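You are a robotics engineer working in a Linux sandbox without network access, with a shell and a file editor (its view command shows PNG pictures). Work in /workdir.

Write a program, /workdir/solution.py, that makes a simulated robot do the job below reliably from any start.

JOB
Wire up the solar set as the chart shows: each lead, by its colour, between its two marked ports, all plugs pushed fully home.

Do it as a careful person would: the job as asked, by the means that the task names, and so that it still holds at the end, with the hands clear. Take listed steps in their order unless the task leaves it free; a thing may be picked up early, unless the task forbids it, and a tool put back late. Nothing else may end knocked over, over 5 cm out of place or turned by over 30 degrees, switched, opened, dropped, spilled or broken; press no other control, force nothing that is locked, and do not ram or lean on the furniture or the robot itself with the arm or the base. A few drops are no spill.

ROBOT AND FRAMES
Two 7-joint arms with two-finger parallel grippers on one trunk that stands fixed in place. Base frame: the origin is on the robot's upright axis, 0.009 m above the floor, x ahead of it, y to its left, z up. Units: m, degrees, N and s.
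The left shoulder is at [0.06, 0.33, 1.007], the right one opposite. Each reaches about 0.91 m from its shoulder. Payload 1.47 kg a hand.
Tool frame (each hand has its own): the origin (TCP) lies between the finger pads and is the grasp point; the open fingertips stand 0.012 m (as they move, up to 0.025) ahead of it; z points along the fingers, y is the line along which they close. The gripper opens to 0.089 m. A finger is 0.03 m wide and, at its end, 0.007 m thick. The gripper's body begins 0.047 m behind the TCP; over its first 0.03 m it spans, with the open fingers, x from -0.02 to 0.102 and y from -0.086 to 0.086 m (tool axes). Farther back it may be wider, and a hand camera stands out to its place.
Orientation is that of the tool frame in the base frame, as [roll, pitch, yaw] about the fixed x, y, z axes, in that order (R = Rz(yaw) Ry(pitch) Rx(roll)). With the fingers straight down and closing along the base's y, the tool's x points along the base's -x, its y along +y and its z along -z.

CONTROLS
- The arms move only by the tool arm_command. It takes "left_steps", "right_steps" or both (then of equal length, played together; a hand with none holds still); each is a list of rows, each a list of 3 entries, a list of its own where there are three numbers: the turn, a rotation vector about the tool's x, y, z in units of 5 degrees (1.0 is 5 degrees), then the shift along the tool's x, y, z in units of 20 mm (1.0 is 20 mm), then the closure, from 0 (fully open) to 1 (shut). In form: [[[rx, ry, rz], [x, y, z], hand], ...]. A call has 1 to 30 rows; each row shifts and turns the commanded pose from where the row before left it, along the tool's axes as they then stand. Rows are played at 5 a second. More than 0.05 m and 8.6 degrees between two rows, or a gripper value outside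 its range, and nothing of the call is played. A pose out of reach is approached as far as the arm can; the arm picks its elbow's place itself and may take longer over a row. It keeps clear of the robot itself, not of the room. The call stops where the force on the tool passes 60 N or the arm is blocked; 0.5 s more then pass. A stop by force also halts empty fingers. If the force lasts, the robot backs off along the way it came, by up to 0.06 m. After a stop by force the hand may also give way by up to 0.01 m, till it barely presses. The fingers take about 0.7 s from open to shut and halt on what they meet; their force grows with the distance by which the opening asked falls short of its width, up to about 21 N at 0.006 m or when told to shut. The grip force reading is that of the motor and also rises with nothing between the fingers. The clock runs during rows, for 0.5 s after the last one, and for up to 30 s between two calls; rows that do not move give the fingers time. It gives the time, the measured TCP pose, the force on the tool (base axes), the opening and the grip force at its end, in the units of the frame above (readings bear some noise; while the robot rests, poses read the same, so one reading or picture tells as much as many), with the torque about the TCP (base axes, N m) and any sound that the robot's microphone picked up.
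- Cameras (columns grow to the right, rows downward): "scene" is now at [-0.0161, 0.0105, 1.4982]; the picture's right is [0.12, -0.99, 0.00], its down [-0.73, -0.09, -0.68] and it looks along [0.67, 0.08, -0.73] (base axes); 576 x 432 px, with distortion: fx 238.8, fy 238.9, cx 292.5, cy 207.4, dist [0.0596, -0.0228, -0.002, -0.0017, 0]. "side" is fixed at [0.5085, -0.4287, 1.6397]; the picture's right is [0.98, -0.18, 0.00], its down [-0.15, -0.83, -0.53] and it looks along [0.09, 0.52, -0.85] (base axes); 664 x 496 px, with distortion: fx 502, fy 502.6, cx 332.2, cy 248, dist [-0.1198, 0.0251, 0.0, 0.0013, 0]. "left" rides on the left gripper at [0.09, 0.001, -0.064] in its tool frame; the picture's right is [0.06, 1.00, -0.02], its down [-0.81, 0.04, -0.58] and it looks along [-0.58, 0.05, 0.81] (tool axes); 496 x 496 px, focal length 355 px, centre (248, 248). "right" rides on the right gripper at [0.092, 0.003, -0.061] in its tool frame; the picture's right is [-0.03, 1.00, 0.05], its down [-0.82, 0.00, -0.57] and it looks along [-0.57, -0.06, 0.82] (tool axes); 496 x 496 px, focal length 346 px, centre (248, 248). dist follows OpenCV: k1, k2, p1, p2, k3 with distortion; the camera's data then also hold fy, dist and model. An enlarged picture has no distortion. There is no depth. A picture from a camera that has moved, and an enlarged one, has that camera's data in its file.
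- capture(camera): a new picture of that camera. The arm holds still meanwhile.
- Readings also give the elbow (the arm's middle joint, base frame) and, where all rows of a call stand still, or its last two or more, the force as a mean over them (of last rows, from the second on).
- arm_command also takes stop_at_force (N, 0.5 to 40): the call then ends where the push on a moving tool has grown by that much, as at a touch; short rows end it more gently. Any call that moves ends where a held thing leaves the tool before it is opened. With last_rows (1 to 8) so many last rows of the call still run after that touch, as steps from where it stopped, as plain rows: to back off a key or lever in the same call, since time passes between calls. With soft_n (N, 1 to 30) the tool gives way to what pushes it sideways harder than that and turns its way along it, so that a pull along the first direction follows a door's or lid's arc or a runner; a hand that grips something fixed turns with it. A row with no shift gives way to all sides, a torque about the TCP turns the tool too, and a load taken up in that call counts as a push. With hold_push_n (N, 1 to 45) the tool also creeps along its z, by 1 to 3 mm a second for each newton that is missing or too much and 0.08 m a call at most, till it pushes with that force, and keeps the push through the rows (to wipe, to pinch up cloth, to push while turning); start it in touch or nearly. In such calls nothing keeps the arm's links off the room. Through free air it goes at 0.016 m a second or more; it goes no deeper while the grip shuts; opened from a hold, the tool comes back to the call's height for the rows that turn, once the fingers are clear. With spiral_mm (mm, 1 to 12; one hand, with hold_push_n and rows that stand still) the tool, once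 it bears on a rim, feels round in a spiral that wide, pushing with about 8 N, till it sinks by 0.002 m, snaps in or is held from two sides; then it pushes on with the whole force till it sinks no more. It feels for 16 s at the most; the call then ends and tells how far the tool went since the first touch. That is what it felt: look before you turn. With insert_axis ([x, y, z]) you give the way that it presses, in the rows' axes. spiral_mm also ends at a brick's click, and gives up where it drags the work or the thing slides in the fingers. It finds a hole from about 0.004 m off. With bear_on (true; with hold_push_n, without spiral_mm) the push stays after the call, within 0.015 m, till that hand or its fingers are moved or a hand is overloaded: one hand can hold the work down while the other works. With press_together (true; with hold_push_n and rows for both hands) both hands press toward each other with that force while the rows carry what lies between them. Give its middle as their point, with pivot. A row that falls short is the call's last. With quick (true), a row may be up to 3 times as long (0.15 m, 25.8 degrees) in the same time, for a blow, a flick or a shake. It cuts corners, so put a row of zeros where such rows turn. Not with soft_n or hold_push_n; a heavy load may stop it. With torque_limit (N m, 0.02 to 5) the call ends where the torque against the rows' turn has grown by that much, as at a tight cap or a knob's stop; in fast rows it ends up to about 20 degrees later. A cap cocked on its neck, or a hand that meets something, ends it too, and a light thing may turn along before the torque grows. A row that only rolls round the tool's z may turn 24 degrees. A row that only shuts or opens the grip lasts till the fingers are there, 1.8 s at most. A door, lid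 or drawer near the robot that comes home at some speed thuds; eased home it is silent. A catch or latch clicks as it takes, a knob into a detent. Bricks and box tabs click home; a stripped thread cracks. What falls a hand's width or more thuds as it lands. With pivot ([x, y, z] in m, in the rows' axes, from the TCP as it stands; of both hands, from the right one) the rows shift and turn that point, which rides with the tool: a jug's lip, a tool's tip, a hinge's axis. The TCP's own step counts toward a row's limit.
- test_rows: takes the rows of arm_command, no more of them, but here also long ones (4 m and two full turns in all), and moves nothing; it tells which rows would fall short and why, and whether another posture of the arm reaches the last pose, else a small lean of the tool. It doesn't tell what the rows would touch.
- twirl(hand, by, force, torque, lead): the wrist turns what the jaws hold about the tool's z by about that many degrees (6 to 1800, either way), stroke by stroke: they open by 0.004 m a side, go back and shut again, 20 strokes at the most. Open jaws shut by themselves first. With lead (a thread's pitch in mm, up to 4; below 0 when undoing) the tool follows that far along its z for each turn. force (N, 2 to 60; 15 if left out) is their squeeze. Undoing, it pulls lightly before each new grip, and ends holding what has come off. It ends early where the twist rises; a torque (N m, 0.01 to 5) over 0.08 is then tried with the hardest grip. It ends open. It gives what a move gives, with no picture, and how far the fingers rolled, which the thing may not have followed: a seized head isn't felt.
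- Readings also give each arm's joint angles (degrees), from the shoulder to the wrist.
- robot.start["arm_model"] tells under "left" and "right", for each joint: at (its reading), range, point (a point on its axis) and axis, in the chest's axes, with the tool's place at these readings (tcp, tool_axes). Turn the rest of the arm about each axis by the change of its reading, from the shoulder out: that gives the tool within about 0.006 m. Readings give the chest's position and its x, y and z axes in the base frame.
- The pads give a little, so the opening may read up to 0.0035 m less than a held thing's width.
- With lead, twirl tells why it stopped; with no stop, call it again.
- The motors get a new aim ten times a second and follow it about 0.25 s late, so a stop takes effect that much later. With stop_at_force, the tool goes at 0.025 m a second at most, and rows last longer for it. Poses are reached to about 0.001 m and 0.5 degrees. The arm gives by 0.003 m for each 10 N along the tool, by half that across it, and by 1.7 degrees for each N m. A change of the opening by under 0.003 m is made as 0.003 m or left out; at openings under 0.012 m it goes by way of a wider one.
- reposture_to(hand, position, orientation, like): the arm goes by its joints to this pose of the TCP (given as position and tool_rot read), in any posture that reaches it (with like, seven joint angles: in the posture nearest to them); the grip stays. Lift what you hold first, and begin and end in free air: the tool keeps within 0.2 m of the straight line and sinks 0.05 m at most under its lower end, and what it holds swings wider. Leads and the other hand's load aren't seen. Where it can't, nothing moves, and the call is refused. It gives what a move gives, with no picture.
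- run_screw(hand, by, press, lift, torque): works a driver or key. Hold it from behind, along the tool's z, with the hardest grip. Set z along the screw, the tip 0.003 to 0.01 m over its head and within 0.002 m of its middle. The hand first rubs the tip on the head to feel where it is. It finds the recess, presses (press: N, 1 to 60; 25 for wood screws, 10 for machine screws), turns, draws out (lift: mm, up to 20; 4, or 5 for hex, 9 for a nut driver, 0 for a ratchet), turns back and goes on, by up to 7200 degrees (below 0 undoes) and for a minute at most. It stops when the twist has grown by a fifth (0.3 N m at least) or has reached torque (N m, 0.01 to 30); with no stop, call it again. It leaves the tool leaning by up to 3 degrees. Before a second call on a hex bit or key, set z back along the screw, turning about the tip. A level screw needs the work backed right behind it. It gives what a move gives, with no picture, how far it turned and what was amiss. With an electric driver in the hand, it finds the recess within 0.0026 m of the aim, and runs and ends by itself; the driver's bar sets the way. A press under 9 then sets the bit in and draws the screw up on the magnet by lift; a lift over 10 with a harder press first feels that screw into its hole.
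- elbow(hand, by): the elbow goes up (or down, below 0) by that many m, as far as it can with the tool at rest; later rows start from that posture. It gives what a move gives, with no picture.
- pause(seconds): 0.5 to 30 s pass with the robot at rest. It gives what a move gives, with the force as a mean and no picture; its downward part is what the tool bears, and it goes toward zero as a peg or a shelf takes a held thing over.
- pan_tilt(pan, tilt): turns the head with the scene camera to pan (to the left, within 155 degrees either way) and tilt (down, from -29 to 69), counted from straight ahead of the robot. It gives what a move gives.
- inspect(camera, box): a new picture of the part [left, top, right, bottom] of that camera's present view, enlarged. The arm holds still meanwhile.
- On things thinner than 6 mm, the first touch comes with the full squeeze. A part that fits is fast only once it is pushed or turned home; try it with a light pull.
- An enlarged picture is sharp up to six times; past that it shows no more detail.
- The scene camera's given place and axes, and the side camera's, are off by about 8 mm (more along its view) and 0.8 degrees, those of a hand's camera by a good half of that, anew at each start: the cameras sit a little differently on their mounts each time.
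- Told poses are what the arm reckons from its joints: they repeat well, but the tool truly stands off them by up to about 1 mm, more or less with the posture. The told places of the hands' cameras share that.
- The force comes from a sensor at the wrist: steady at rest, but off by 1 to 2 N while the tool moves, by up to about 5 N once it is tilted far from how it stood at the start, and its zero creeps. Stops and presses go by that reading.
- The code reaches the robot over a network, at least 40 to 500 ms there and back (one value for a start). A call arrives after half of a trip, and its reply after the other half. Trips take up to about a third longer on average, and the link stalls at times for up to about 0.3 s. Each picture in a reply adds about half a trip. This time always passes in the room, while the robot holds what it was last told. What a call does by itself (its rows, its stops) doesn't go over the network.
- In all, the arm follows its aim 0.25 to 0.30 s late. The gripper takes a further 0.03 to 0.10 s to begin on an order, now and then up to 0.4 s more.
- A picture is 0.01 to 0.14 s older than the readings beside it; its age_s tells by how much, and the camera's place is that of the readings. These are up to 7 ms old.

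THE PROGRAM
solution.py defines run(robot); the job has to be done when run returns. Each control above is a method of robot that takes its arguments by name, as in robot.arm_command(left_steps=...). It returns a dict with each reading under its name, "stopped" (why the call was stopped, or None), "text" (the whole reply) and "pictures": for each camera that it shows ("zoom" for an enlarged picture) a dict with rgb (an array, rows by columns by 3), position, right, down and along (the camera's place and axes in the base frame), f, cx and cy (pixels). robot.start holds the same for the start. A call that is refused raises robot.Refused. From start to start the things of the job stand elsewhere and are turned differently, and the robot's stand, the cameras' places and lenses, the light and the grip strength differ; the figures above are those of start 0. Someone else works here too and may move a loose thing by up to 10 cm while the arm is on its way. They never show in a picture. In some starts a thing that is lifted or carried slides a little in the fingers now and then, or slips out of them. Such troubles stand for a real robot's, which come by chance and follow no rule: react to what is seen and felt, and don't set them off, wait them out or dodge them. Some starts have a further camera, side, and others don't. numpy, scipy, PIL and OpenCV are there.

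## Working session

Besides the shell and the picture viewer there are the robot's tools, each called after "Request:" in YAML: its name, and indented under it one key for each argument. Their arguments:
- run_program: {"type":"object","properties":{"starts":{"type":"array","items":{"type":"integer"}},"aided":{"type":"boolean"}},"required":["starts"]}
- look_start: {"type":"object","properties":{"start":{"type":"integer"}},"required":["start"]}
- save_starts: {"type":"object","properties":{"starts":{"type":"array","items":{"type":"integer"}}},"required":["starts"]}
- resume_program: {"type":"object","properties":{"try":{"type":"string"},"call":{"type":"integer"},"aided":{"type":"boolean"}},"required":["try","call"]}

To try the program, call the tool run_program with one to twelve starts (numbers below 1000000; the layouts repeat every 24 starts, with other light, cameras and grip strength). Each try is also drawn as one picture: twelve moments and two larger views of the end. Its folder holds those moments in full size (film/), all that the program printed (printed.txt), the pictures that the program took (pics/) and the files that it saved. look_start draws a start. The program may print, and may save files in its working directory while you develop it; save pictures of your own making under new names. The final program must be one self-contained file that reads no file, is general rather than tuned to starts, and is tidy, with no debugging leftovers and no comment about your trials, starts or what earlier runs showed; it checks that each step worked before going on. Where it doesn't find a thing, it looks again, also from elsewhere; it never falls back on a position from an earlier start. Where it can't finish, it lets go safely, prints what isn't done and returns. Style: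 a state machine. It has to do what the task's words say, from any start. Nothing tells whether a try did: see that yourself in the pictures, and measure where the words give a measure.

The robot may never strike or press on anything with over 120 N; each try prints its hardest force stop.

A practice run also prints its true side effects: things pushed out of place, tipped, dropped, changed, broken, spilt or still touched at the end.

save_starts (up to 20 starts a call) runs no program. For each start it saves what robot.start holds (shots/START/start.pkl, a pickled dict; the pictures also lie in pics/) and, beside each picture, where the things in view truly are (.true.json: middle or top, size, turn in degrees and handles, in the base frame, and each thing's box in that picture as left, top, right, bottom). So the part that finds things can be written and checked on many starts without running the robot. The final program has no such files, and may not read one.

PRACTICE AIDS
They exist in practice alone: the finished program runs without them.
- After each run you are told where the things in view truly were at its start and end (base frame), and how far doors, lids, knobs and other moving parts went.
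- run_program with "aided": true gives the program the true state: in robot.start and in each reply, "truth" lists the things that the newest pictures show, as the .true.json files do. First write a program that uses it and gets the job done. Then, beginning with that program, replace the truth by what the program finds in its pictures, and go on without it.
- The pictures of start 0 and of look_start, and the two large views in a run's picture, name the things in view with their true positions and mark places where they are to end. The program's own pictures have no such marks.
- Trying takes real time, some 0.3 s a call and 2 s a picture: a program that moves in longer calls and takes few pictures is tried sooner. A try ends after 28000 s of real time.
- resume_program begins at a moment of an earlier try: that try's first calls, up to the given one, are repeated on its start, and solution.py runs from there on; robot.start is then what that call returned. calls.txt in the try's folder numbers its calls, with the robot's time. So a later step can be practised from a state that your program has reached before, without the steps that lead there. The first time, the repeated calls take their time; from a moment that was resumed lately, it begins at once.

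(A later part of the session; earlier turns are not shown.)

```bash
cd /workdir && cat src/20_*.py src/40_*.py
```

```text
# ---------------------------------------------------------------- the robot

FULL_OPENING = 0.089
HEEL = np.array([-0.015, 0.0, 0.025])   # lower corner of the nearly shut pads, in tool axes
TOE = np.array([0.015, 0.0, 0.025])     # their corner on the camera's side


@functools.lru_cache(64)
def hand_outline(opening):
    """Points on the outside of the fingers, gripper, camera and wrist, in tool axes."""
    pad, knuckle = opening / 2, 0.054 + 0.36 * opening
    fingers = [(-0.015, 0.015, pad + 0.007, 0.025), (-0.015, 0.015, pad + 0.015, 0.014),
               (-0.015, 0.015, pad + 0.017, -0.01), (-0.016, 0.016, pad + 0.034, -0.036),
               (-0.02, 0.02, knuckle, -0.047), (-0.02, 0.02, knuckle, -0.065), (-0.03, 0.03, 0.054, -0.085)]
    sections = fingers + [np.mean(pair, 0) for pair in zip(fingers, fingers[1:])]
    sections += [(0.07, 0.102, 0.025, -0.065), (-0.055, 0.115, 0.028, -0.085), (-0.06, 0.09, 0.028, -0.12)]
    sections += [(-0.04, 0.04, 0.045, z) for z in (-0.12, -0.16, -0.2, -0.25, -0.3)]
    return np.array([(x, y, z) for low, high, half, z in sections
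                     for x in np.linspace(low, high, 4 if z > -0.06 else 2)
                     for y in np.linspace(-half, half, 7 if z > -0.06 else 3)])


class Camera:
    def __init__(self, robot, name):
        self.robot, self.name = robot, name
        self.fix = np.zeros(6)
        self.whole = View(robot.start['pictures'][name])

    def capture(self):
        self.whole = View(self.robot.capture(camera=self.name)['pictures'][self.name], self.fix)
        return self.whole

    def present(self):
        """The camera as it stands now, for aiming."""
        return self.whole.correct(self.fix)

    def enlarge(self, points):
        """An enlarged view that holds the given points as far as the camera sees them."""
        whole = self.present()
        pixels = np.clip(whole.project(points), 0, whole.size)
        share = np.clip(np.max(np.ptp(pixels, axis=0) / whole.size), 1 / 6, 0.98)
        span = np.ceil(whole.size * share)
        corner = np.clip(np.round((pixels.min(0) + pixels.max(0) - span) / 2), 0, whole.size - span)
        reply = self.robot.inspect(camera=self.name, box=[int(v) for v in (*corner, *(corner + span))])
        return View(reply['pictures']['zoom'], self.fix)

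    def enlarge_about(self, point, radius):
        right = self.present().axes[:, 0] * radius
        return self.enlarge([point - right, point + right])


class HandCamera(Camera):
    def __init__(self, robot, arm):
        super().__init__(robot, arm.name)
        self.arm = arm
        self.mount_origin = arm.axes.T @ (self.whole.told_origin - arm.position)
        self.mount_axes = arm.axes.T @ self.whole.told_axes

    def present(self):
        self.whole.told_origin = self.arm.position + self.arm.axes @ self.mount_origin
        self.whole.told_axes = self.arm.axes @ self.mount_axes
        return self.whole.correct(self.fix)

    def enlarge(self, points):
        if not self.arm.steady:
            self.arm.rest()
        return super().enlarge(points)

    def stand_for(self, point, axes, distance, right=0.0, down=0.0):
        """The TCP's place from which the point shows that many degrees right of and below the middle."""
        sight = unit([np.tan(np.radians(right)), np.tan(np.radians(down)), 1.0])
        return point - axes @ (self.mount_origin + self.mount_axes @ sight * distance)


class Kinematics:
    def __init__(self, start, name):
        model = start['arm_model'][name]
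        chest, chest_axes = np.array(start['chest position']), np.array(start['chest axes'])
        self.readings = np.radians(model['at'])
        self.low, self.high = np.radians(model['range']).T
        self.points = np.array(model['point']) @ chest_axes + chest
        self.hinges = np.array([unit(axis) for axis in np.array(model['axis']) @ chest_axes])
        self.crosses = [np.cross(np.eye(3), hinge) for hinge in self.hinges]
        self.tcp = np.array(model['tcp']) @ chest_axes + chest
        self.axes = chest_axes.T @ np.array(model['tool_axes']).T
        self.shoulder = self.points[0]
        elbow, wrist = self.points[3], self.points[5]
        self.length = np.linalg.norm(elbow - self.shoulder) + np.linalg.norm(wrist - elbow)
        to_wrist = self.axes.T @ (wrist - self.tcp)
        self.hand_length, self.wrist_offset = -to_wrist[2], np.hypot(*to_wrist[:2])

    def forward(self, angles):
        """TCP, tool axes, and each joint's point and axis, for angles in radians."""
        turn, shift, points, hinges = np.eye(3), np.zeros(3), [], []
        for point, hinge, cross, angle in zip(self.points, self.hinges, self.crosses, angles - self.readings):
            points.append(turn @ point + shift)
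            hinges.append(turn @ hinge)
            step = np.eye(3) + np.sin(angle) * cross + (1 - np.cos(angle)) * cross @ cross
            shift = shift + turn @ (point - step @ point)
            turn = turn @ step
        return turn @ self.tcp + shift, turn @ self.axes, np.array(points), np.array(hinges)

    def elbow_up_angles(self, position, axes):
        """Joint angles in degrees that reach a pose with the elbow up, or None."""
        swing = np.radians(heading_of(position - axes[:, 2] * self.hand_length - self.shoulder))
        angles = np.array([swing * np.sign(self.hinges[0][2]), 0.0, 0.0, 1.7, 0.0, 1.0, 0.0])
        for _ in range(80):
            tcp, tool, points, hinges = self.forward(angles)
            error = np.append(position - tcp, 0.3 * Rotation.from_matrix(axes @ tool.T).as_rotvec())
            if np.linalg.norm(error) < 5e-4:
                return np.degrees(angles)
            jacobian = np.vstack([np.cross(hinges, tcp - points).T, 0.3 * hinges.T])
            step = jacobian.T @ np.linalg.solve(jacobian @ jacobian.T + 1e-4 * np.eye(6), error)
            angles = np.clip(angles + step * min(1, 0.3 / np.abs(step).max()), self.low + 0.05, self.high - 0.05)
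        return None

    def spare_reach(self, position, axes):
        """How much farther the arm could stretch at this pose; below zero it is out of reach."""
        to_wrist = position - axes[:, 2] * self.hand_length - self.shoulder
        along = to_wrist @ axes[:, 2]
        across = np.sqrt(max(to_wrist @ to_wrist - along ** 2, 0.0))
        return self.length - np.hypot(along, across - self.wrist_offset)

    def comfort(self, position, axes):
        """How far a pose is from being out of reach or too close to the robot; below zero it won't do."""
        wrist = position - axes[:, 2] * self.hand_length
        return min(self.spare_reach(position, axes), np.linalg.norm(wrist - self.shoulder) - 0.17,
                   level_distance(wrist, self.shoulder) - 0.15, level_distance(wrist, np.zeros(3)) - 0.24)


class Arm:
    """One arm: keeps the commanded pose and turns wanted poses into rows."""

    def __init__(self, robot, name):
        self.robot, self.name = robot, name
        self.side = 1 if name == 'left' else -1
        self.kinematics = Kinematics(robot.start, name)
        self.heard = []
        self.heard_pop = False      # whether a plug has ever come out of its port while this arm moved
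        self.take(robot.start)
        self.aim, self.aim_axes = self.position, self.axes
        self.closure = float(np.clip(1 - self.width / FULL_OPENING, 0, 1))
        self.camera = HandCamera(robot, self)
        self.parked = False

    def take(self, reply):
        self.position = np.array(reply[self.name + '_position'], float)
        self.axes = Rotation.from_euler('xyz', reply[self.name + '_tool_rot'], degrees=True).as_matrix()
        self.force = np.array(reply[self.name + '_force'], float)
        self.width = reply[self.name + '_width']
        self.angles = np.radians(reply[self.name + '_joint angles'])
        self.stopped = reply.get('stopped') or ('the arm leant' if 'leant on' in reply['text'] else None)
        self.fell_short = 'out of reach' in reply['text']
        self.steady = False
        self.heard += [line for line in reply['text'].splitlines() if line.startswith('heard')]
        self.heard_pop |= 'pop' in ' '.join(self.heard)
        DBG.reply(self, reply)  # DBG

    def heard_snap(self):
        """Whether a plug has snapped home, and none has popped out since."""
        sounds = re.findall('snap|click|pop', ' '.join(self.heard))
        return bool(sounds) and sounds[-1] != 'pop'

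    def wrist_at(self, position, axes):
        """About where the wrist's joint comes to be at a pose, if the arm keeps its posture."""
        joints = self.kinematics.forward(self.angles)[2]
        aside = np.cross(self.axes[:, 2], np.cross(joints[5] - joints[6], self.axes[:, 2]))
        aside = unit(np.cross(axes[:, 2], np.cross(aside, axes[:, 2])))
        return position - axes[:, 2] * self.kinematics.hand_length + aside * self.kinematics.wrist_offset

    def rows(self, poses, stride, twist):
        """Rows along straight lines through the poses, and the pose at the end of each row."""
        rows, ends = [], []
        position, axes = self.aim, self.aim_axes
        for goal, goal_axes in poses:
            turn = turn_between(axes, goal_axes)
            count = int(np.ceil(max(np.linalg.norm(goal - position) / stride, np.linalg.norm(turn) / twist, 0.1)))
            shift = (goal - position) / count
            for _ in range(count):
                rows.append([floats(turn / count / 5), floats(axes.T @ shift / 0.02), self.closure])
                position = position + shift
                axes = axes @ Rotation.from_rotvec(turn / count, degrees=True).as_matrix()
                ends.append((position, axes))
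        return rows, ends

    def can_follow(self, poses):
        rows = next(rows for scale in itertools.count(1)
                    for rows in self.rows(poses, 0.04 * scale, 8 * scale)[:1] if len(rows) <= 30)
        try:
            reply = self.robot.test_rows(**{self.name + '_steps': rows})
        except self.robot.Refused:
            return False
        if 'fall short' in reply['text']: DBG.log('test_rows', reply['text'])  # DBG
        return 'fall short' not in reply['text']

    def follow(self, poses, stride=0.04, twist=8.0, **options):
        """Moves through the poses; tells whether it got to the end without a stop."""
        self.parked = False
        rows, ends = self.rows(poses, stride, twist)
        for first in range(0, len(rows), 30):
            way = [(self.aim, self.aim_axes)] + ends[first:first + 30]
            self.take(self.robot.arm_command(**{self.name + '_steps': rows[first:first + 30]}, **options))
            if self.stopped and (options.get('stop_at_force', 99) > 3.5 or 'limit' in self.stopped): DBG.log('STOP', options, self.position, self.force, self.stopped[:70])  # DBG
            if 'the measured one' in (self.stopped or '') or (
                    self.fell_short and np.linalg.norm(way[-1][0] - self.position) > 3 * MM):
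                self.aim, self.aim_axes = self.position, self.axes
                return False
            if self.stopped:
                self.aim, self.aim_axes = self.nearest_on(way)
                return False
            self.aim, self.aim_axes = way[-1]
        return True

    def nearest_on(self, way):
        """Where a stop has left the commanded pose: on the way, as far along as the tool got."""
        best = (4 * MM, self.position, self.axes)
        for (start, start_axes), (end, end_axes) in zip(way, way[1:]):
            turn = turn_between(start_axes, end_axes)
            line = np.append(end - start, turn * MM)
            here = np.append(self.position - start, turn_between(start_axes, self.axes) * MM)
            share = np.clip(here @ line / max(line @ line, 1e-12), 0, 1)
            miss = np.linalg.norm(here - share * line)
            if miss < best[0]:
                best = (miss, start + share * (end - start),
                        start_axes @ Rotation.from_rotvec(turn * share, degrees=True).as_matrix())
        return best[1:]

    def move(self, position, axes=None, **options):
        return self.follow([(position, self.aim_axes if axes is None else axes)], **options)

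    def settle(self, position, tolerance=0.4 * MM):
        """Trims away what the last move has left between the tool and a position close by."""
        for _ in range(3):
            error = position - self.position
            if not tolerance < np.linalg.norm(error) < 0.01:
                break
            self.move(self.aim + error)

    def push(self, direction, enough):
        """Presses in a direction, step by step, until something snaps or `enough(force, gain)`, and eases off again.

        The first steps let a plug find its socket; the later ones make up for the arm's giving way sideways.
        Gives the place that the tool got to."""
        unloaded, axes, last, line = self.force, self.axes, self.position, None
        self.heard.clear()
        going = self.move(self.aim + direction * 6.5 * MM, stride=1.5 * MM)
        for _ in range(16):
            force, snapped = (unloaded - self.force) @ direction, self.heard_snap()
            DBG.step(self, direction, unloaded)  # DBG
            if not going or enough(force, (self.position - last) @ direction):
                break
            last = self.position
            if line is None and force > 7:
                line = self.position
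            drift = np.zeros(3) if line is None else np.cross(direction, np.cross(self.position - line, direction))
            step = 3 * MM if 12 < force < 28 and not snapped else 2 * MM
            going = self.move(self.aim + direction * step - 0.8 * drift, self.aim_axes @ self.axes.T @ axes,
                              stride=1.6 * MM)
            if snapped:
                break
        reached = self.position
        DBG.log('push', self.force - unloaded, self.heard)  # DBG
        self.move(reached + direction * 0.5 * MM, axes, stride=3 * MM)
        return reached

    def set_opening(self, width):
        self.closure = float(np.clip(1 - width / FULL_OPENING, 0, 1))
        self.move(self.aim)

    def rest(self):
        self.take(self.robot.pause(seconds=0.5))
        self.steady = True

    def reposture(self, position, axes):
        angles = self.kinematics.elbow_up_angles(position, axes)
        if angles is None:
            return False
        try:
            self.take(self.robot.reposture_to(
                hand=self.name, position=floats(position), like=floats(angles),
                orientation=floats(Rotation.from_matrix(axes).as_euler('xyz', degrees=True))))
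        except self.robot.Refused:
            return False
        self.parked = False
        self.aim, self.aim_axes = (self.position, self.axes) if self.stopped else (position, axes)
        return not self.stopped



# ---------------------------------------------------------------- finding the leads

HUES = {'red': (-45, 24), 'yellow': (24, 85), 'green': (85, 182), 'blue': (182, 275)}
BODY_LENGTH = 26 * MM
CORD_WIDTH = 4 * MM
CORD_STEP = 5 * MM      # between the points of a traced cord
# Usual width and height of the body, and length of the metal tip, of each kind of plug.
PLUG_SIZES = {'round': (12.5 * MM, 11.5 * MM, 8.7 * MM), 'usb_a': (16.3 * MM, 9.0 * MM, 8.5 * MM),
              'usb_c': (13.2 * MM, 9.0 * MM, 6.5 * MM)}


def plug_kind(colour, width):
    if colour != 'black':
        return 'round'
    return 'usb_a' if width > 14.7 * MM else 'usb_c'


@dataclass(eq=False)
class Plug:
    colour: str
    middle: np.ndarray      # of its body
    heading: float          # in which its tip points
    score: float = 0.0
    width: float = 0.0
    length: float = BODY_LENGTH

    def point(self, along, left=0.0):
        return (self.middle + np.multiply.outer(along, ahead(self.heading))
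                + np.multiply.outer(left, leftward(self.heading)))


def lead_layers(image, ground, step, black_expected):
    """For each colour of lead, how surely (0 to 1) each pixel shows it against the ground.

    What is dark beside another lead counts as its shadow, unless the black lead is expected there."""
    hue, saturation = hue_and_saturation(image, ground)
    brightness = ((image + 2) / (ground + 2)).max(-1)
    within = {colour: (hue - low) % 360 < high - low for colour, (low, high) in HUES.items()}
    chroma = saturation * brightness - np.where(within['blue'], 0.22, 0.1)      # shadows and gloss are bluish
    vivid = np.clip((saturation - 0.2) / 0.2, 0, 1) * np.clip(chroma / 0.08, 0, 1)
    layers = {colour: vivid * within[colour] for colour in HUES}
    plain = (vivid < 0.5) & ~grown(opened(vivid > 0.8, MM / step), 3.5 * MM / step)     # clear of the other leads
    grey = image.mean(-1) + 2
    sharp = grey < 0.62 * cv2.dilate(np.minimum(grey, ground.mean(-1) * 1.2), disc(MM / step + 2))
    dark = (brightness < 0.4 + 0.12 * step / MM) | closed(sharp, 1.5 * MM / step) & (brightness < 0.54)
    core = opened(dark & plain | (brightness < 0.42) & (vivid < 0.3) & black_expected, MM / step)
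    rim = ndimage.binary_propagation(core, mask=core | sharp & (brightness < 0.62) & plain)
    glossy = opened(closed(rim, 9 * MM / step) & (grey < 0.82 * ground.mean(-1)) & (vivid < 0.5), 4.5 * MM / step)
    matt = np.clip((0.68 - brightness) / 0.16, 0, 1) * (1 - vivid) * (grown(core, 4 * MM / step) | rim)
    black = np.maximum(matt, glossy)
    parts, count = ndimage.label(grown(black > 0.5, 6 * MM / step))
    areas = ndimage.sum(black, parts, range(count + 1)) * (step / MM) ** 2
    layers['black'] = black * (areas > (100 if black_expected else 220))[parts]
    cover = np.max(list(layers.values()), 0)        # a plug goes on under a cord that lies on it
    return {colour: np.maximum(layer, cover * closed(layer > 0.5, 3 * MM / step)).astype(np.float32)
            for colour, layer in layers.items()}


def other_colours(colour):
    return [other for other in COLOURS if other != colour]


def grid(alongs, lefts):
    return np.stack(np.meshgrid(alongs, lefts), -1).reshape(-1, 2) * MM


def falling_edge(profile, places):
    """Where a profile falls most steeply."""
    fall = -np.gradient(profile)
    near = (np.abs(places - places[fall.argmax()]) < 1.0 * MM) & (fall >= 0.5 * fall.max())
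    return float(np.average(places[near], weights=fall[near])) if fall.max() > 0 else float(places.mean())


def held_shoulder(view, colour, width, guess, heading):
    """The middle of the body's front of a plug between the fingers, and by how many degrees it sits askew."""
    sheet = Sheet(guess + UP * 2 * MM, ahead(heading), leftward(heading), 30 * MM, 32 * MM, 0.15 * MM)
    light = np.log(cv2.GaussianBlur(sheet.draw([view])[0], (0, 0), 2) + 5)
    if colour == 'black':
        ink = -light.mean(-1)
    else:
        ink = light @ np.cos(np.radians(np.mean(HUES[colour]) - np.array([0, 120, 240])))
    fall = -np.array(np.gradient(ink)[::-1])
    fall /= np.sqrt(np.hypot(*fall) + 1e-3)
    corner, flat = 2.2 * MM, width / 2 - 2.2 * MM
    outline = [(0, left) for left in np.linspace(-flat, flat, 9)]
    outline += [(side * angle, side * flat) for side in (1, -1) for angle in (20, 40, 60, 80)]
    fits = []
    for skew in range(-24, 25, 2):
        score = 0
        for angle, left in outline:
            outward = ahead(skew + angle)[:2]
            cell = np.int32(np.round(((leftward(skew) * left - ahead(skew) * corner)[:2] + outward * corner) / sheet.step))
            score = score + np.roll(np.tensordot(outward, fall, 1), -cell, (1, 0))
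        fits.append((*peaks(score, 9, -np.inf, 1)[0], skew))
    _, col, row, skew = max(fits)
    return at_height(sheet.point(col, row), guess[2]), skew


class TopView:
    """The table redrawn from above at the height of the plugs' middles, with the leads marked."""

    def __init__(self, sheet, views, bare, sought):
        self.sheet, self.eye = sheet, views[0].origin
        image, seen = sheet.draw(views)
        self.image = cv2.GaussianBlur(image, (0, 0), 0.7)
        self.visible = seen & bare
        layers = lead_layers(self.image, self.ground(), sheet.step, sought == 'black')
        self.layers = {colour: layer * self.visible for colour, layer in layers.items()}
        self.hanging = np.zeros(sheet.shape, np.float32)     # where a cord is known to be off the table

    def ground(self):
        """The colour that each pixel would have without the leads."""
        usual = np.median(self.image[self.visible] if self.visible.any() else self.image[0], 0)
        skip = max(int(3 * MM / self.sheet.step), 1)
        coarse = np.where(self.visible[..., None], self.image, usual)[::skip, ::skip]
        coarse = cv2.copyMakeBorder(np.uint8(coarse), 12, 12, 12, 12, cv2.BORDER_REFLECT)
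        return cv2.resize(cv2.medianBlur(coarse, 23)[12:-12, 12:-12].astype(np.float32), self.sheet.shape[::-1])

    def smear(self, point, direction, height):
        """How much wider a thing of this height looks in that direction, seen at a slant."""
        sight = point - self.eye
        return 0.7 * height * np.abs(direction @ sight / sight[2])

    def plugs(self, colour):
        """The loose plugs of one colour, the surest first."""
        layer, step = self.layers[colour], self.sheet.step
        solid = cv2.GaussianBlur(layer, (0, 0), 4.5 * MM / step)
        found = [self.plug_at(colour, self.sheet.point(col, row))
                 for _, col, row in peaks(solid, int(12 * MM / step), 0.55, 12)]
        plugs = []
        for plug in sorted(found, key=lambda plug: -plug.score):
            if plug.score > 0.62 and all(level_distance(plug.middle, other.middle) > 0.012 for other in plugs):
                plugs.append(self.sharpened(plug))
        return plugs

    def plug_at(self, colour, point):
        """The best fit near a point of a plug's outline: a body, bare around, with a boot behind."""
        plug = Plug(colour, point, 0.0)
        spare = 1.5 if colour == 'black' else 0
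        for turns, shifts in ((np.arange(0, 360, 15), grid(range(-8, 9, 2), (-2, 0, 2))),
                              (np.arange(-12, 13, 3), grid((-1, 0, 1), (-1, 0, 1)))):
            middle, heading, plug.score = plug.middle, plug.heading, -9
            for angle in heading + turns:
                frame = np.array([ahead(angle), leftward(angle)])
                long, wide = self.smear(point, frame, 10) / 2
                parts = [(1.0, grid(np.linspace(-10 - long, 10 + long, 6), (-4 - wide, 0, 4 + wide))),
                         (-0.5, grid(range(-10, 11, 4), (-9 - wide - spare, 9 + wide + spare))),
                         (-0.4, grid((16.5 + long, 19 + long, 24 + long), (-4, 0, 4))),
                         (-0.2, grid((-17 - long, -21 - long), (-6.5 - wide, 6.5 + wide))),
                         (0.35, grid((-16 - long, -19 - long, -22, -25, -28), (0,)))]
                middles = middle + shifts @ frame
                scores = sum(weight * self.sheet.read(self.layers[colour], middles[:, None] + spots @ frame).mean(1)
                             for weight, spots in parts) - 0.35
                if scores.max() > plug.score:
                    plug.middle, plug.heading, plug.score = middles[scores.argmax()], wrap(angle), float(scores.max())
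        return plug

    def ink(self, colour):
        return -np.log(self.image.mean(-1) + 5) if colour == 'black' else self.layers[colour]

    def body_end(self, plug, way, least, most):
        """How far ahead of (way 1) or behind (way -1) the plug's middle its body ends."""
        along, ink = np.arange(least, most, 0.2 * MM), self.ink(plug.colour)
        return falling_edge(sum(self.sheet.read(ink, plug.point(way * along, left * MM))
                                for left in (-4.8, -4, 4, 4.8)), along)

    def area(self, colours, point, heading, alongs, lefts):
        """How many square mm of a patch about a point, given in mm along and left of a heading, show these leads."""
        patch = point + grid(alongs, lefts) @ [ahead(heading), leftward(heading)]
        shown = np.max([self.sheet.read(self.layers[colour], patch) for colour in colours], 0) > 0.6
        return float(shown.sum() * alongs.step * lefts.step)

    def sharpened(self, plug):
        """The plug with its pose and size taken from the four edges of its body."""
        ink = self.ink(plug.colour)
        across = np.arange(4, 13.5, 0.2) * MM
        stations = np.arange(-9, 10, 3) * MM
        sides = np.array([[side * falling_edge(self.sheet.read(ink, plug.point(station, side * across)), across)
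                           for side in (1, -1)] for station in stations])
        centres = sides.mean(1)
        slope = np.median([(centres[j] - centres[i]) / (stations[j] - stations[i])
                           for i, j in itertools.combinations(range(len(stations)), 2) if j > i + 1])
        plug.middle = plug.point(0.0, np.median(centres - slope * stations))
        plug.heading += float(np.clip(np.degrees(slope), -10, 10))
        plug.width = np.median(sides[:, 0] - sides[:, 1]) - self.smear(plug.middle, leftward(plug.heading), 9 * MM)
        rear = self.body_end(plug, -1, 9 * MM, (21 if plug.colour == 'black' else 17.5) * MM)
        front = self.body_end(plug, 1, 22.5 * MM - rear, 31 * MM - rear)
        plug.middle = plug.point((front - rear) / 2)
        plug.length = float(np.clip(front + rear - self.smear(plug.middle, ahead(plug.heading), 9 * MM), 0.024, 0.030))
        return plug

    def cord(self, colour, start=None):
        """Points along one lead from end to end; it begins near `start` if that is given."""
        parts, count = ndimage.label(opened(self.layers[colour] > 0.5, MM / self.sheet.step))
        in_the_open = opened(self.visible, 0.02 / self.sheet.step)      # not just a shadow between two devices
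        areas = ndimage.sum(in_the_open, parts, range(count + 1)) * self.sheet.step ** 2
        points = self.sheet.points[(parts > 0) & (areas[parts] > 50 * MM ** 2)]
        if len(points) < 50:
            return np.zeros((0, 3))
        cells = np.unique(np.round(points / 0.008), axis=0, return_inverse=True)[1].ravel()
        points = np.stack([np.bincount(cells, column) / np.bincount(cells) for column in points.T], 1)
        gaps = np.linalg.norm(points[:, None] - points, axis=-1)
        pieces = csgraph.connected_components(gaps < 0.15, directed=False)[1]
        keep = pieces == np.bincount(pieces).argmax()
        points, gaps = points[keep], gaps[keep][:, keep]
        ways, steps = csgraph.dijkstra(gaps * (1 + gaps / 0.04), directed=False, return_predecessors=True)
        first = ways.max(1).argmax() if start is None else np.linalg.norm(points - start, axis=1).argmin()
        path = [ways[first].argmax()]
        while path[-1] != first:
            path.append(steps[first, path[-1]])
        line = points[path[::-1]]
        run = np.append(0, np.cumsum(np.linalg.norm(np.diff(line, axis=0), axis=1)))
        even = np.stack([np.interp(np.arange(0, run[-1], CORD_STEP), run, column) for column in line.T], 1)
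        return ndimage.gaussian_filter1d(even, 1.2, axis=0, mode='nearest')

    def hanging_cord(self, colour, sockets, plugs):
        """Points along a lead from the first of the sockets that it hangs from; redraws it where it truly is."""
        line = self.cord(colour, sockets[0])
        run = np.arange(len(line)) * CORD_STEP
        rise = np.interp(np.minimum(run, run[::-1]) if len(sockets) == 2 else run, (0, 0.05, 0.15), (0.032, 0.025, 0))
        line = line + (self.eye - line) * (rise / (self.eye[2] - line[:, 2]))[:, None]
        self.layers[colour] = np.max([self.sheet.stroke(np.vstack([sockets[0], line, *sockets[1:]]), 3 * MM)] + [
            self.sheet.stroke(plug.point(np.array([-8 * MM, 8 * MM])), plug.width) for plug in plugs], 0)
        for point in line[rise > 5 * MM]:
            self.hanging = np.maximum(self.hanging, self.sheet.stroke([point, point], 0.04))
        return line
```

```bash
cd /workdir && cat src/50_*.py src/30_*.py; cat src/dbg.py
```

```text
# ---------------------------------------------------------------- the bench and its survey

TILT = 45.0                 # of the fingers, when a plug is held for plugging in
PORT_RISE = 39 * MM         # of the ports over the table, until the table has been touched
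DEVICE_HEIGHTS = {'SOLAR PANEL': 0.08, 'CHARGE CONTROLLER': 0.11, 'HOUSE BATTERY': 0.115,
                  'WEATHER RADIO': 0.19, 'CAMP LANTERN': 0.19, 'CABIN FAN': 0.19}

# Heading against the row, tilt, roll, distance, and the port's place in the picture.
CALIBRATION_LOOKS = [(0, 45, 0, 0.22, -24, -26), (-35, 45, 0, 0.20, -24, -26), (-30, 62, 15, 0.22, 20, -24),
                     (0, 62, 0, 0.25, 0, 2), (0, 62, 0, 0.22, 0, -27), (30, 62, -15, 0.22, -20, -24),
                     (35, 45, 0, 0.20, 24, -26), (0, 45, 0, 0.22, 24, -26), (0, 36, 0, 0.24, 0, -29)]
PORT_LOOKS = [(0, 45, 0, 0.20, 24, -27), (0, 45, 0, 0.20, -24, -27), (0, 55, 0, 0.21, 0, -27),
              (20, 55, 0, 0.24, -20, -24), (-20, 55, 0, 0.24, 20, -24)]


class Bench:
    """The robot at the table: knows the ports, and moves the arms about in the free air."""

    def __init__(self, robot):
        self.robot = robot
        self.head = Camera(robot, 'scene')
        self.gaze = list(robot.start['head pan, tilt'])
        self.arms = [Arm(robot, 'left'), Arm(robot, 'right')]
        self.sightings = {arm: [] for arm in self.arms}
        self.ports = []
        self.middle = self.head.whole.on_plane(self.head.whole.centre, UP * WORK_HEIGHT)
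        self.heading = heading_of(self.middle)
        self.table = WORK_HEIGHT - PORT_RISE
        self.table_edges = None     # right, left and front
        self.obstacles = None       # boxes that the hands keep clear of
        self.touches = []           # heights at which the fingers have met the table

    def spot(self, left, out, up=0.0):
        """The point that far left of the row's middle, out from the faces and over the table."""
        return at_height(self.middle + leftward(self.heading) * left - ahead(self.heading) * out, self.table + up)

    def left_of(self, points):
        return (points - self.middle) @ leftward(self.heading)

    def out_of(self, points):
        return (self.middle - points) @ ahead(self.heading)

    def in_row_measures(self, points):
        return np.stack([self.left_of(points), self.out_of(points), points[..., 2] - self.table], -1)

    def boxes(self):
        """Lowest and highest (left, out, up) of each device and of each plug that is in its port."""
        boxes = []
        for device, height in DEVICE_HEIGHTS.items():
            lefts, outs, _ = self.in_row_measures(np.array([p.point for p in self.ports if p.device == device])).T
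            boxes.append([(lefts.min() - 0.036, -0.1, 0), (lefts.max() + 0.036, outs.mean(), height)])
            if device == 'SOLAR PANEL':
                boxes.append([(lefts.min() - 0.085, -0.15, 0), (lefts.max() + 0.085, -0.03, 0.21)])
        for port in self.ports:
            if port.filled:
                boxes.append(self.in_row_measures(port.point) + [(-0.008, 0, -0.006), (0.008, 0.034, 0.006)])
        return np.array(boxes)

    def gap_to_devices(self, points):
        """The gap between some points and the devices, their plugs and the chart behind them."""
        points = self.in_row_measures(points)[:, None]
        low, high = self.obstacles.transpose(1, 0, 2)
        beyond = np.maximum(low - points, points - high)
        gaps = np.linalg.norm(np.maximum(beyond, 0), axis=-1) + np.minimum(beyond.max(-1), 0)
        return float(min(gaps.min(), points[..., 1].min() + 0.14))

    def clearance(self, position, axes, opening):
        return self.gap_to_devices(position + hand_outline(opening) @ axes.T)

    def wrist_passes(self, arm, poses):
        DBG.wrist(self.gap_to_devices(np.array([arm.wrist_at(*pose) for pose in poses])), arm)  # DBG
        return self.gap_to_devices(np.array([arm.wrist_at(*pose) for pose in poses])) > 0.045

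    def table_margin(self, points):
        """How far points lie inside the table's edges."""
        right, left, front = self.table_edges
        lefts = self.left_of(points)
        return np.minimum(np.minimum(lefts - right, left - lefts), front - self.out_of(points))

    def top_view(self, views, middle, width, depth, step, sought=None):
        sheet = Sheet(middle, -leftward(self.heading), -ahead(self.heading), width, depth, step)
        eye, blind = views[0].origin, np.zeros(sheet.shape, np.uint8)
        for low, high in self.obstacles[self.obstacles[:, 1, 2] > middle[2] - self.table + 0.02]:
            high[2] = min(high[2], eye[2] - self.table - 0.02)
            corners = np.array([self.spot(*corner) for corner in itertools.product(*zip(low, high + MM))])
            shadow = eye + (corners - eye) * (middle[2] - eye[2]) / (corners[:, 2:] - eye[2])
            cv2.fillConvexPoly(blind, cv2.convexHull(np.int32(sheet.cell(shadow))), 1)
        return TopView(sheet, views, (blind == 0) & (self.table_margin(sheet.points) > 0), sought)

    def survey(self):
        """The whole table in front of the devices, as the head sees it with the arms out of the way."""
        for arm in self.arms:
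            self.park(arm)
        self.head.capture()
        views = [self.head.enlarge_about(self.spot(left, 0.1), 0.17) for left in (0.39, 0.13, -0.13, -0.39)]
        self.table_edges = self.table_edges or self.find_table_edges(views)
        return self.top_view(views, self.spot(0, 0.09, 5 * MM), 1.1, 0.28, MM)

    def survey_by_hand(self, left):
        """One stretch of the table, as a hand's camera sees it from above."""
        middle = self.spot(left, 0.08)
        arm = min(self.arms, key=lambda arm: level_distance(arm.kinematics.shoulder, middle))
        self.hover(arm, middle, tool_axes(self.heading, 15), 0.42)
        views = [arm.camera.enlarge_about(self.spot(left + side, 0.08), 0.14) for side in (0.13, -0.13)]
        return self.top_view(views, self.spot(0, 0.09, 5 * MM), 1.1, 0.28, MM)

    def find_table_edges(self, views):
        """Where the table's even shade ends to the right, to the left and in front."""
        sheet = Sheet(self.spot(0, 0.16), leftward(self.heading), -ahead(self.heading), 1.16, 0.28, 2 * MM)
        grey = sheet.draw(views)[0].mean(-1)
        light = np.log(cv2.medianBlur(np.uint8(grey), 15) + 5.0)
        lefts, outs = self.left_of(sheet.points[0]), self.out_of(sheet.points[:, 0])
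        along_row, outward = np.median(light[outs < 0.15], 0), np.median(light[:, np.abs(lefts) < 0.35], 1)
        far_side = np.median(grey[outs < 0.06], 0)
        along_row -= far_side < 0.6 * ndimage.median_filter(far_side, 21)      # a dark slit before the next table

        def edge(profile, places, beyond):
            steps = places[(np.abs(np.gradient(profile)) > 0.035) & (places > beyond)]
            return min(steps, default=places.max()) - 4 * MM

        DBG.log('edges', -edge(along_row, -lefts, 0.41), edge(along_row, lefts, 0.41), edge(outward, outs, 0.12))  # DBG
        return -edge(along_row, -lefts, 0.41), edge(along_row, lefts, 0.41), edge(outward, outs, 0.12)

    def hover(self, arm, point, axes, least_height):
        """Brings a hand's camera straight over a point, with the hand as nearly in these axes as it can be."""
        spot = point + ahead(self.heading) * min(self.out_of(point) - 0.03, 0)
        toward = heading_of(point - arm.kinematics.shoulder)
        others = [tool_axes(toward + turn, tilt) for turn in (0, 45, -45, 90, -90) for tilt in (52, 22)]
        for choice in [axes] + sorted(others, key=lambda other: np.linalg.norm(turn_between(axes, other))):
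            for height in least_height + np.arange(4) * 0.04:
                stand = at_height(spot, self.table + height) - choice @ arm.camera.mount_origin
                if self.clearance(stand, choice, FULL_OPENING) > 0.012:
                    break
            if arm.kinematics.comfort(stand, choice) > 0 and self.fly(arm, stand, choice):
                return
        raise Setback(f'the {arm.name} hand cannot get over the lead')

    def look_down(self, arm, colour, point, axes, height=0.23):
        """A close view from above of the lead that is thought to be at a point."""
        self.hover(arm, point, axes, height)
        view = arm.camera.enlarge_about(point, 0.07)
        return self.top_view([view], point + UP * MM, 0.12, 0.12, 0.35 * MM, colour)

    def parking_poses(self, arm, targets):
        """High poses for an idle arm; first those that leave the head's view of the targets free."""
        eye = self.head.whole.origin
        sights = np.array([unit(target - eye) for target in targets])
        poses = []
        for swing in (20, 10, 35, 0, 50):
            position = at_height(arm.kinematics.shoulder + ahead(arm.side * swing) * 0.41, 1.27)
            axes = tool_axes(arm.side * swing, 30)
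            angles = arm.kinematics.elbow_up_angles(position, axes)
            if angles is not None:
                joints = np.vstack([arm.kinematics.forward(np.radians(angles))[2][[0, 2, 5, 6]], position])
                links = np.vstack([np.linspace(a, b, 5)[1:] for a, b in zip(joints, joints[1:])]) - eye
                gap = np.sqrt(np.min(np.sum(links ** 2, 1)[:, None] - (links @ sights.T) ** 2))
                poses.append((min(gap, 0.11), position, axes))
        return [pose[1:] for pose in sorted(poses, key=lambda pose: -pose[0])]

    def rise(self, arm):
        """Takes the hand up and away from the devices."""
        if arm.aim[2] < self.table + 0.24:
            back = ahead(self.heading) * np.clip(0.09 - self.out_of(arm.aim), 0, 0.06)
            low = at_height(arm.aim - back / 3, max(arm.aim[2], self.table + 0.09))
            arm.follow([(low, arm.aim_axes), (at_height(arm.aim - back, self.table + 0.25), arm.aim_axes)], 0.015)

    def park(self, arm, targets=None):
        if arm.parked and targets is None:
            return
        self.rise(arm)
        usual = [self.spot(left, out) for left in (-0.47, 0, 0.52) for out in (0, 0.2)]
        poses = self.parking_poses(arm, targets or usual)
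        if not any(arm.reposture(*pose) for pose in poses):
            arm.follow([(at_height(arm.aim, max(arm.aim[2], 1.1)), arm.aim_axes), poses[0]])
            arm.reposture(*poses[0])
        arm.parked = targets is None

    def way_to(self, arm, position, axes, opening):
        """Poses that lead an empty hand to a pose, high enough to pass the devices."""
        for lift in (None, 0.12, 0.16, 0.2, 0.26):
            way = [(position, axes)]
            if lift:
                height = max(arm.aim[2], position[2], self.table + lift)
                way = [(at_height(arm.aim, height), arm.aim_axes), (at_height(position, height), axes)] + way
            gaps = [self.clearance(*pose, opening) for pose in arm.rows(way, 0.02, 10)[1]]
            if min(gaps) >= min(0.015, gaps[0], gaps[-1]):
                break
        return way

    def fly(self, arm, position, axes, opening=FULL_OPENING, onward=()):
        """Takes an empty hand to a pose over the table, in a posture that also reaches the onward poses."""
        if arm.kinematics.spare_reach(position, axes) < 3 * MM:
            return False
        for other in self.arms:
            if other is not arm:
                self.park(other)
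        if abs(arm.width - opening) > 2 * MM:
            arm.set_opening(opening)
        parked = arm.aim[2] > self.table + 0.4
        for posture_at in ([] if parked else [None]) + [(position, axes), *onward[-1:]]:
            if posture_at:
                self.rise(arm)
                above = posture_at[0] - ahead(self.heading) * max(0.06 - self.out_of(posture_at[0]), 0)
                arm.reposture(at_height(above, max(above[2], self.table + 0.29)), posture_at[1])
            way = self.way_to(arm, position, axes, opening)
            poses = way + list(onward)
            if (self.wrist_passes(arm, poses) and arm.can_follow(poses) and arm.follow(way)
                    and self.wrist_passes(arm, poses[len(way) - 1:])):
                return bool(np.linalg.norm(arm.position - position) < 6 * MM)
        return False

    def turn_head(self, pan, tilt):
        self.robot.pan_tilt(pan=float(pan), tilt=float(tilt))

    def find_ports(self):
        for pan, tilt, sight in ((0, 0, None), (0, 5, -0.4), (0, -5, 0.4), (30, 0, None), (-30, 0, None)):
            if pan or tilt:
                self.turn_head(self.gaze[0] + pan, self.gaze[1] + tilt)
            for arm in self.arms:
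                self.park(arm, sight and [self.spot(sight, 0)])
            for middle, heading in guess_rows(self.head.capture()) + [(self.middle, self.heading)]:
                views = [self.head.enlarge_about(middle + leftward(heading) * left, 0.16)
                         for left in (0.36, 0.12, -0.12, -0.36)]
                try:
                    self.ports = name_ports(views, middle, heading)
                except Setback as setback:  # DBG
                    DBG.log(setback)  # DBG
                    continue  # DBG
                except Setback:
                    continue
                self.middle, self.heading = fit_row([port.point for port in self.ports])
                self.obstacles = self.boxes()
                return
        raise Setback('the ports were not found')

    def read_chart(self):
        for radius, up in ((0.3, 0.26), (0.25, 0.26), (0.36, 0.3), (0.28, 0.2)):
            for arm in self.arms:
                if radius != 0.3 or arm.side * self.heading > 20:
                    self.park(arm, [self.spot(left, -0.33, 0.4) for left in (-0.25, -0.1, 0.1, 0.25)])
            self.head.capture()
            try:
                return read_chart(self.head.enlarge_about(self.spot(0, -0.25, up), radius), self.ports)
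            except Setback as setback:  # DBG
                DBG.log(setback)  # DBG
            except Setback:
                continue
        raise Setback('the chart could not be read')

    def look_at_port(self, arm, port, look, doubt):
        """Adds a sighting of the port by this hand's camera; tells whether that worked."""
        turn, tilt, roll, distance, right, down = look
        guess = port.as_seen_by.get(arm, port.point)
        toward = np.clip(wrap(heading_of(guess - arm.kinematics.shoulder) - self.heading), -45, 45)
        for give in (0, 0.3, 0.6):
            axes = tool_axes(self.heading + turn + give * (toward - turn), tilt, roll)
            stand = arm.camera.stand_for(guess, axes, distance + give * 0.1, right, down)
            if arm.kinematics.spare_reach(stand, axes) > 0.015:
                break
        if not self.fly(arm, stand, axes):
            return False
        view = arm.camera.enlarge_about(guess, 1.3 * doubt + 0.012)
        pixel = sight_port(view, port, guess, self.heading, doubt)
        if pixel is None and doubt > 0.007: DBG.log('not sighted', port, look)  # DBG
        if pixel is not None:
            self.sightings[arm].append((port, view, pixel))
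        return pixel is not None

    def shows_empty(self, arm, port):
        """Whether the opening of a port that this hand has measured can be seen, with no plug in it."""
        for look in PORT_LOOKS[:2]:
            if self.look_at_port(arm, port, look, 0.006):
                _, view, pixel = self.sightings[arm].pop()
                if np.linalg.norm(sight_miss(view, pixel, port.as_seen_by[arm], arm.camera.fix)) < 2 * MM:
                    return True
        return False

    def calibrate(self, arm, port):
        """Finds how this hand's camera truly sits, from looks at one port out of many poses."""
        sightings = self.sightings[arm] = []
        arm.camera.fix = np.zeros(6)
        for look in ((0, 55, 0, 0.3, 14, -20), (0, 55, 0, 0.3, -14, -20), (20, 55, 0, 0.34, 0, -20),
                     (-20, 55, 0, 0.34, 0, -20)):
            if len(sightings) < 2:
                self.look_at_port(arm, port, look, 0.045)
        if len(sightings) < 2:
            raise Setback(f'the {arm.name} hand did not see the port {port}')
        port.as_seen_by[arm] = meeting_point([view.ray(pixel) for _, view, pixel in sightings])
        if np.linalg.norm(port.as_seen_by[arm] - port.point) > 0.08:
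            del port.as_seen_by[arm]
            raise Setback(f'the {arm.name} hand mistook the port {port}')
        self.update_row()
        for look in CALIBRATION_LOOKS:
            self.look_at_port(arm, port, look, 0.012)
        if len(sightings) < 6:
            raise Setback(f'the {arm.name} hand got too few looks at the port {port}')
        self.adjust(arm)

    def see_to_camera(self, arm, attempt):
        """Calibrates a hand's camera unless that is done; each attempt takes another port for it."""
        if len(self.sightings[arm]) < 6:
            by_reach = sorted((port for port in self.ports if not port.filled),
                              key=lambda port: abs(level_distance(port.point, arm.kinematics.shoulder) - 0.7))
            self.calibrate(arm, by_reach[attempt % len(by_reach[:3])])

    def measure(self, arm, port):
        """Measures a port with the hand that is to plug into it."""
        self.see_to_camera(arm, port.attempts)
        known = len(self.sightings[arm])
        for look in PORT_LOOKS:
            if self.looks_at(arm, port) < 2:
                self.look_at_port(arm, port, look, 0.014)
        if len(self.sightings[arm]) > known:
            self.adjust(arm)
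        if self.looks_at(arm, port) < 2:
            raise Setback(f'the port {port} could not be measured')

    def looks_at(self, arm, port):
        return sum(seen is port for seen, _, _ in self.sightings[arm])

    def adjust(self, arm):
        sightings = self.sightings[arm]
        fix, places, misses = adjust_camera(sightings)
        while misses.max() > 2 * MM:
            DBG.log('drop sighting', misses * 1000)  # DBG
            del sightings[misses.argmax()]
            fix, places, misses = adjust_camera(sightings)
        if len(sightings) < 6 or np.any(np.abs(fix) > 4 * HAND_CAMERA_DOUBT):
            sightings.clear()
            raise Setback(f'the looks of the {arm.name} hand do not agree')
        arm.camera.fix = fix
        for port, place in places.items():
            if self.looks_at(arm, port) >= 2:
                port.as_seen_by[arm] = place
        DBG.log('adjust', arm.name, (arm.camera.fix * 1000).round(1), 'miss %.2f %.2f' % (misses.mean() * 1000, misses.max() * 1000), port.label, place)  # DBG
        self.update_row()

    def update_row(self):
        """Brings the head's camera, and the ports that only it has seen, in line with the hands."""
        measured = [port for port in self.ports if port.as_seen_by]
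        for port in measured:
            port.point = np.mean(list(port.as_seen_by.values()), 0)
        likely_fix = np.array([8 * MM, 8 * MM, 14 * MM, 0.014, 0.014, 0.014])
        self.head.fix = least_squares(lambda fix: np.concatenate(
            [sight_miss(*port.sighting, port.point, fix) / MM for port in measured] + [fix / likely_fix]),
            np.zeros(6), x_scale=MM).x
        height = np.median([port.point[2] for port in measured])
        for port in self.ports:
            if not port.as_seen_by:
                view, pixel = port.sighting
                port.point = view.correct(self.head.fix).on_plane(pixel, UP * height)
        self.middle, self.heading = fit_row([port.point for port in self.ports])
        self.table = np.median(self.touches or [height - PORT_RISE])
        self.obstacles = self.boxes()


# ---------------------------------------------------------------- finding the devices

WORK_HEIGHT = 0.78      # first guess for aiming the cameras; every real height is measured


def colour_blobs(view, hues):
    """Middles, at working height, of the solid patches of a range of hues."""
    smooth = cv2.GaussianBlur(view.rgb.astype(np.float32), (0, 0), 1.0)
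    bright = smooth[smooth.sum(-1) > np.percentile(smooth.sum(-1), 70)]
    hue, saturation = hue_and_saturation(smooth, np.median(bright, 0))
    mask = opened((hue > hues[0]) & (hue < hues[1]) & (saturation > hues[2]) & (smooth.max(-1) > 25), 2)
    _, _, stats, middles = cv2.connectedComponentsWithStats(mask.astype(np.uint8))
    blobs = []
    for stat, middle in zip(stats[1:], middles[1:]):
        if view.ray(middle)[1][2] < -0.3:
            point = view.on_plane(middle, UP * (WORK_HEIGHT + 0.015))
            area = stat[cv2.CC_STAT_AREA] * ((point - view.origin) @ view.axes[:, 2] / view.focal[0]) ** 2
            if 0.0008 < area < 0.03:
                blobs.append((point, area))
    return blobs


def guess_rows(view):
    """Likely (middle, heading) of the row of devices, from the controller, radio and lantern."""
    blues, yellows, greens = (colour_blobs(view, hues) for hues in
                              ((185, 265, 0.45), (20, 72, 0.5), (100, 185, 0.3)))
    guesses = []
    for partners, others, gap, other_gap in ((yellows, greens, 0.375, 0.475), (greens, yellows, 0.475, 0.375)):
        for (blue, blue_area), (partner, area) in itertools.product(blues, partners):
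            heading = heading_of(blue - partner) - 90
            middle = blue - leftward(heading) * 0.21 - ahead(heading) * 0.02
            third = blue - leftward(heading) * other_gap
            misfit = (abs(level_distance(blue, partner) - gap) / 0.03
                      + min([level_distance(other, third) / 0.03 for other, _ in others] + [3])
                      + abs(np.log(blue_area / 0.012)) + abs(np.log(area / 0.006)))
            if misfit < 8 and abs(wrap(heading - heading_of(middle))) < 50:
                guesses.append((misfit, at_height(middle, WORK_HEIGHT), heading))
    return [guess[1:] for guess in sorted(guesses, key=lambda guess: guess[0])][:2]



class DBG:
    t = 0
    verbose = False
    n = 0
    cands = []

    @staticmethod
    def log(*a):
        with np.printoptions(precision=4, suppress=True, linewidth=200, legacy='1.25'):
            import builtins
            with open('log.txt', 'a') as f:
                builtins.print('[%.0f]' % DBG.t, *[round(float(x), 4) if isinstance(x, (float, np.floating)) else x for x in a], file=f)

    @staticmethod
    def reply(arm, reply):
        DBG.t = reply['t']
        arm.joints = reply[arm.name + '_joint angles']
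        arm.elbow = reply[arm.name + '_elbow']
        extra = [l for l in reply['text'].splitlines() if not l.startswith(('t:', 'left_', 'right_', 'chest', 'head pan', 'left joints', 'right joints')) and 'as much as was asked' not in l]
        extra = [l for l in extra if 'first touch' not in l and 'sank and bears' not in l and l != 'heard: snap' and ' so far' not in l]
        if extra or DBG.verbose:
            DBG.log('MSG', arm.name, extra, arm.position, arm.force, arm.width)

    @staticmethod
    def begin(port, gap):
        DBG.gap = gap
        DBG.p0 = None
        with open('steps.txt', 'a') as f:
            f.write('\n[%.0f] %s %s:' % (DBG.t, port.device.split()[1][:3] + port.label[:3], port.kind[-1]))

    @staticmethod
    def step(arm, d, f0):
        if DBG.p0 is None: DBG.p0 = arm.position
        o = (arm.position - DBG.p0) * 1000
        with open('steps.txt', 'a') as f:
            f.write(' %.1f/%.0fN(%.0f,%.0f)%s' % (DBG.gap(arm.position) * 1000, (f0 - arm.force) @ d, o @ np.cross(UP, d), o[2], '*' * arm.heard_snap()))

    @staticmethod
    def wrist(gap, arm):
        if gap < 0.06: DBG.log('WRIST', gap, np.degrees(arm.angles).round())

    @staticmethod
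    def save(name, img):
        DBG.n += 1
        img = np.clip(img, 0, 255).astype(np.uint8)
        cv2.imwrite('d%03d_%s.jpg' % (DBG.n, name), img[..., ::-1] if img.ndim == 3 else img)

    @staticmethod
    def dump(name, obj):
        import pickle
        pickle.dump(obj, open(name + '.pkl', 'wb'))


    @staticmethod
    def truth(w):
        if 'truth' not in w.bench.robot.start: return []
        t = w.bench.robot.capture(camera=w.errand.arm.name if w.errand else 'scene')['truth']
        return t if isinstance(t, list) else t['things']

    @staticmethod
    def mark(tv, plugs):
        im = np.clip(tv.image / np.median(tv.image, (0, 1)) * 150, 0, 255).astype(np.uint8).copy()
        im[cv2.morphologyEx((np.max(list(tv.layers.values()), 0) > 0.6).astype(np.uint8), cv2.MORPH_GRADIENT, np.ones((2, 2))) > 0] = 255
        for p in plugs:
            cv2.arrowedLine(im, np.int32(tv.sheet.cell(p.point(-p.length / 2))), np.int32(tv.sheet.cell(p.point(p.length / 2))), (255, 0, 255), 1)
        return im

    @staticmethod
    def survey(w):
        DBG.save('survey', DBG.mark(w.view, sum(w.loose.values(), [])))
        DBG.log('pic', DBG.n)

    @staticmethod
    def near(w, view, plugs):
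        DBG.save('near', DBG.mark(view, plugs))

    @staticmethod
    def inhand(w, tag):
        e = w.errand; arm = e.arm
        sh = arm.position + arm.axes @ e.shoulder
        if tag == 'left': sh = e.port.as_seen_by[arm]
        T = [t for t in DBG.truth(w) if t['name'] == e.port.colour + ' plug']
        if T:
            t = min(T, key=lambda t: np.linalg.norm(t['centre'] - sh))
            h = heading_of(arm.axes[:, 2]); d = np.array(t['centre']) - sh
            DBG.log('TRUE', tag, np.array([d @ ahead(h), d @ leftward(h), d[2]]).round(4) * 1000, 'yaw %.0f' % wrap(t['yaw'] + 90 - h), 'tilt', t['tilt'], t['size'] if tag == 'shut' else '')

    @staticmethod
    def end(w):
        import time
        DBG.log('END', [p.attempts for p in w.bench.ports], [int(p.home) for p in w.bench.ports], time.process_time())
        DBG.dump('ports', dict(heading=w.bench.heading, ports=[(str(p), p.colour, p.point, p.filled) for p in w.bench.ports]))
```

```bash
cd /workdir && for s in 50 64; do grep -n "bad width\|pop\|MSG" runs/032_start$s/log.txt | cut -c1-200 | head -30; echo; done; python3 tale.py 032 2>&1 | grep -A3 "start50\|start64\|start52" | cut -c1-1500; cat story.py pics.py | head -60
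```

```text
254:[1127] bad width 0.016
265:[1171] bad width 0.0164
284:[1255] bad width 0.0168
295:[1294] bad width 0.0168
314:[1379] bad width 0.0172
325:[1418] bad width 0.0172
344:[1503] bad width 0.0168
355:[1543] bad width 0.0168
374:[1627] bad width 0.0168
385:[1667] bad width 0.0168
404:[1752] bad width 0.0172
415:[1791] bad width 0.0172

268:[1049] MSG right ['right hand out of reach, approached as far as the arm can: row 6 (row 6: the arm is stretched; short by 0.007 m and 0.0 degrees)'] [0.5964 0.043  0.9262] [-0.8 -0.2  0.3] 0.0888
328:[1274] bad width 0.0028
378:[1472] MSG right ['heard: pop'] [ 0.6303 -0.2657  0.7832] [-6.3 -0.1 -0.1] 0.0021
379:[1477] push [-21.8   0.5   1.4] ['heard: pop']
380:[1479] pressed [25.4648 -1.2517 -5.3948] ['heard: pop']
402:[1569] bad width 0.0168
413:[1603] bad width 0.0097
432:[1676] bad width 0.0097
443:[1710] bad width 0.0097
462:[1785] bad width 0.0097
473:[1819] bad width 0.0097
492:[1893] bad width 0.0097
503:[1926] bad width 0.0097
522:[2000] bad width 0.0097
533:[2038] bad width 0.0097
552:[2114] bad width 0.0097
563:[2148] bad width 0.0097

# usage: story.py 019_start25 first last x0 x1 [cols] : surveys with the errand that followed
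import sys,re,cv2,numpy as np
r=sys.argv[1]; a,b,x0,x1=map(int,sys.argv[2:6]); cols=int(sys.argv[6]) if len(sys.argv)>6 else 4
S=[]
for l in open(f'runs/{r}/log.txt'):
    m=re.match(r'\[(\d+)\] pic (\d+)',l)
    if m: S.append([int(m[2]),'#%d %s'%(len(S),m[1]),''])
    m=re.search(r">> (take|drag)_\w+ \('(.*?)'",l)
    if m: S[-1][1]+=' %s %s'%(m[1],' '.join(m[2].split()[1:]))
    m=re.search(r'SETBACK (.*)',l)
    if m and S: S[-1][2]=m[1][4:44]
ims=[]; w=1500//cols
for n,t,s in S[a:b]:
    im=cv2.imread(f'runs/{r}/d{n:03d}_survey.jpg')[:,x0:x1]; im=cv2.resize(im,(w,im.shape[0]*w//im.shape[1]),interpolation=cv2.INTER_AREA)
    cv2.putText(im,t,(2,im.shape[0]-16),0,0.4,(0,0,0),1,16); cv2.putText(im,s,(2,im.shape[0]-3),0,0.4,(0,255,255),1,16); ims.append(im)
print(len(S)); ims+=[ims[0]*0]*(-len(ims)%cols)
cv2.imwrite('/tmp/m.png',np.vstack([np.hstack(ims[i:i+cols]) for i in range(0,len(ims),cols)]))
# usage: python3 pics.py 017_start0 t0 t1 [kind] -> file names of debug pictures between two surveys' times
import sys,re,glob
r,a,b=sys.argv[1],float(sys.argv[2]),float(sys.argv[3]); k=sys.argv[4] if len(sys.argv)>4 else ''
P=[(float(m[1]),int(m[2])) for m in re.finditer(r'\[(\d+)\] pic (\d+)',open(f'/workdir/runs/{r}/log.txt').read())]
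lo=max([n for t,n in P if t<=a],default=1); hi=min([n for t,n in P if t>=b],default=999)
print(' '.join(f for f in sorted(glob.glob(f'/workdir/runs/{r}/d*{k}.jpg')) if lo<=int(f.split('/d')[-1][:3])<=hi))
```

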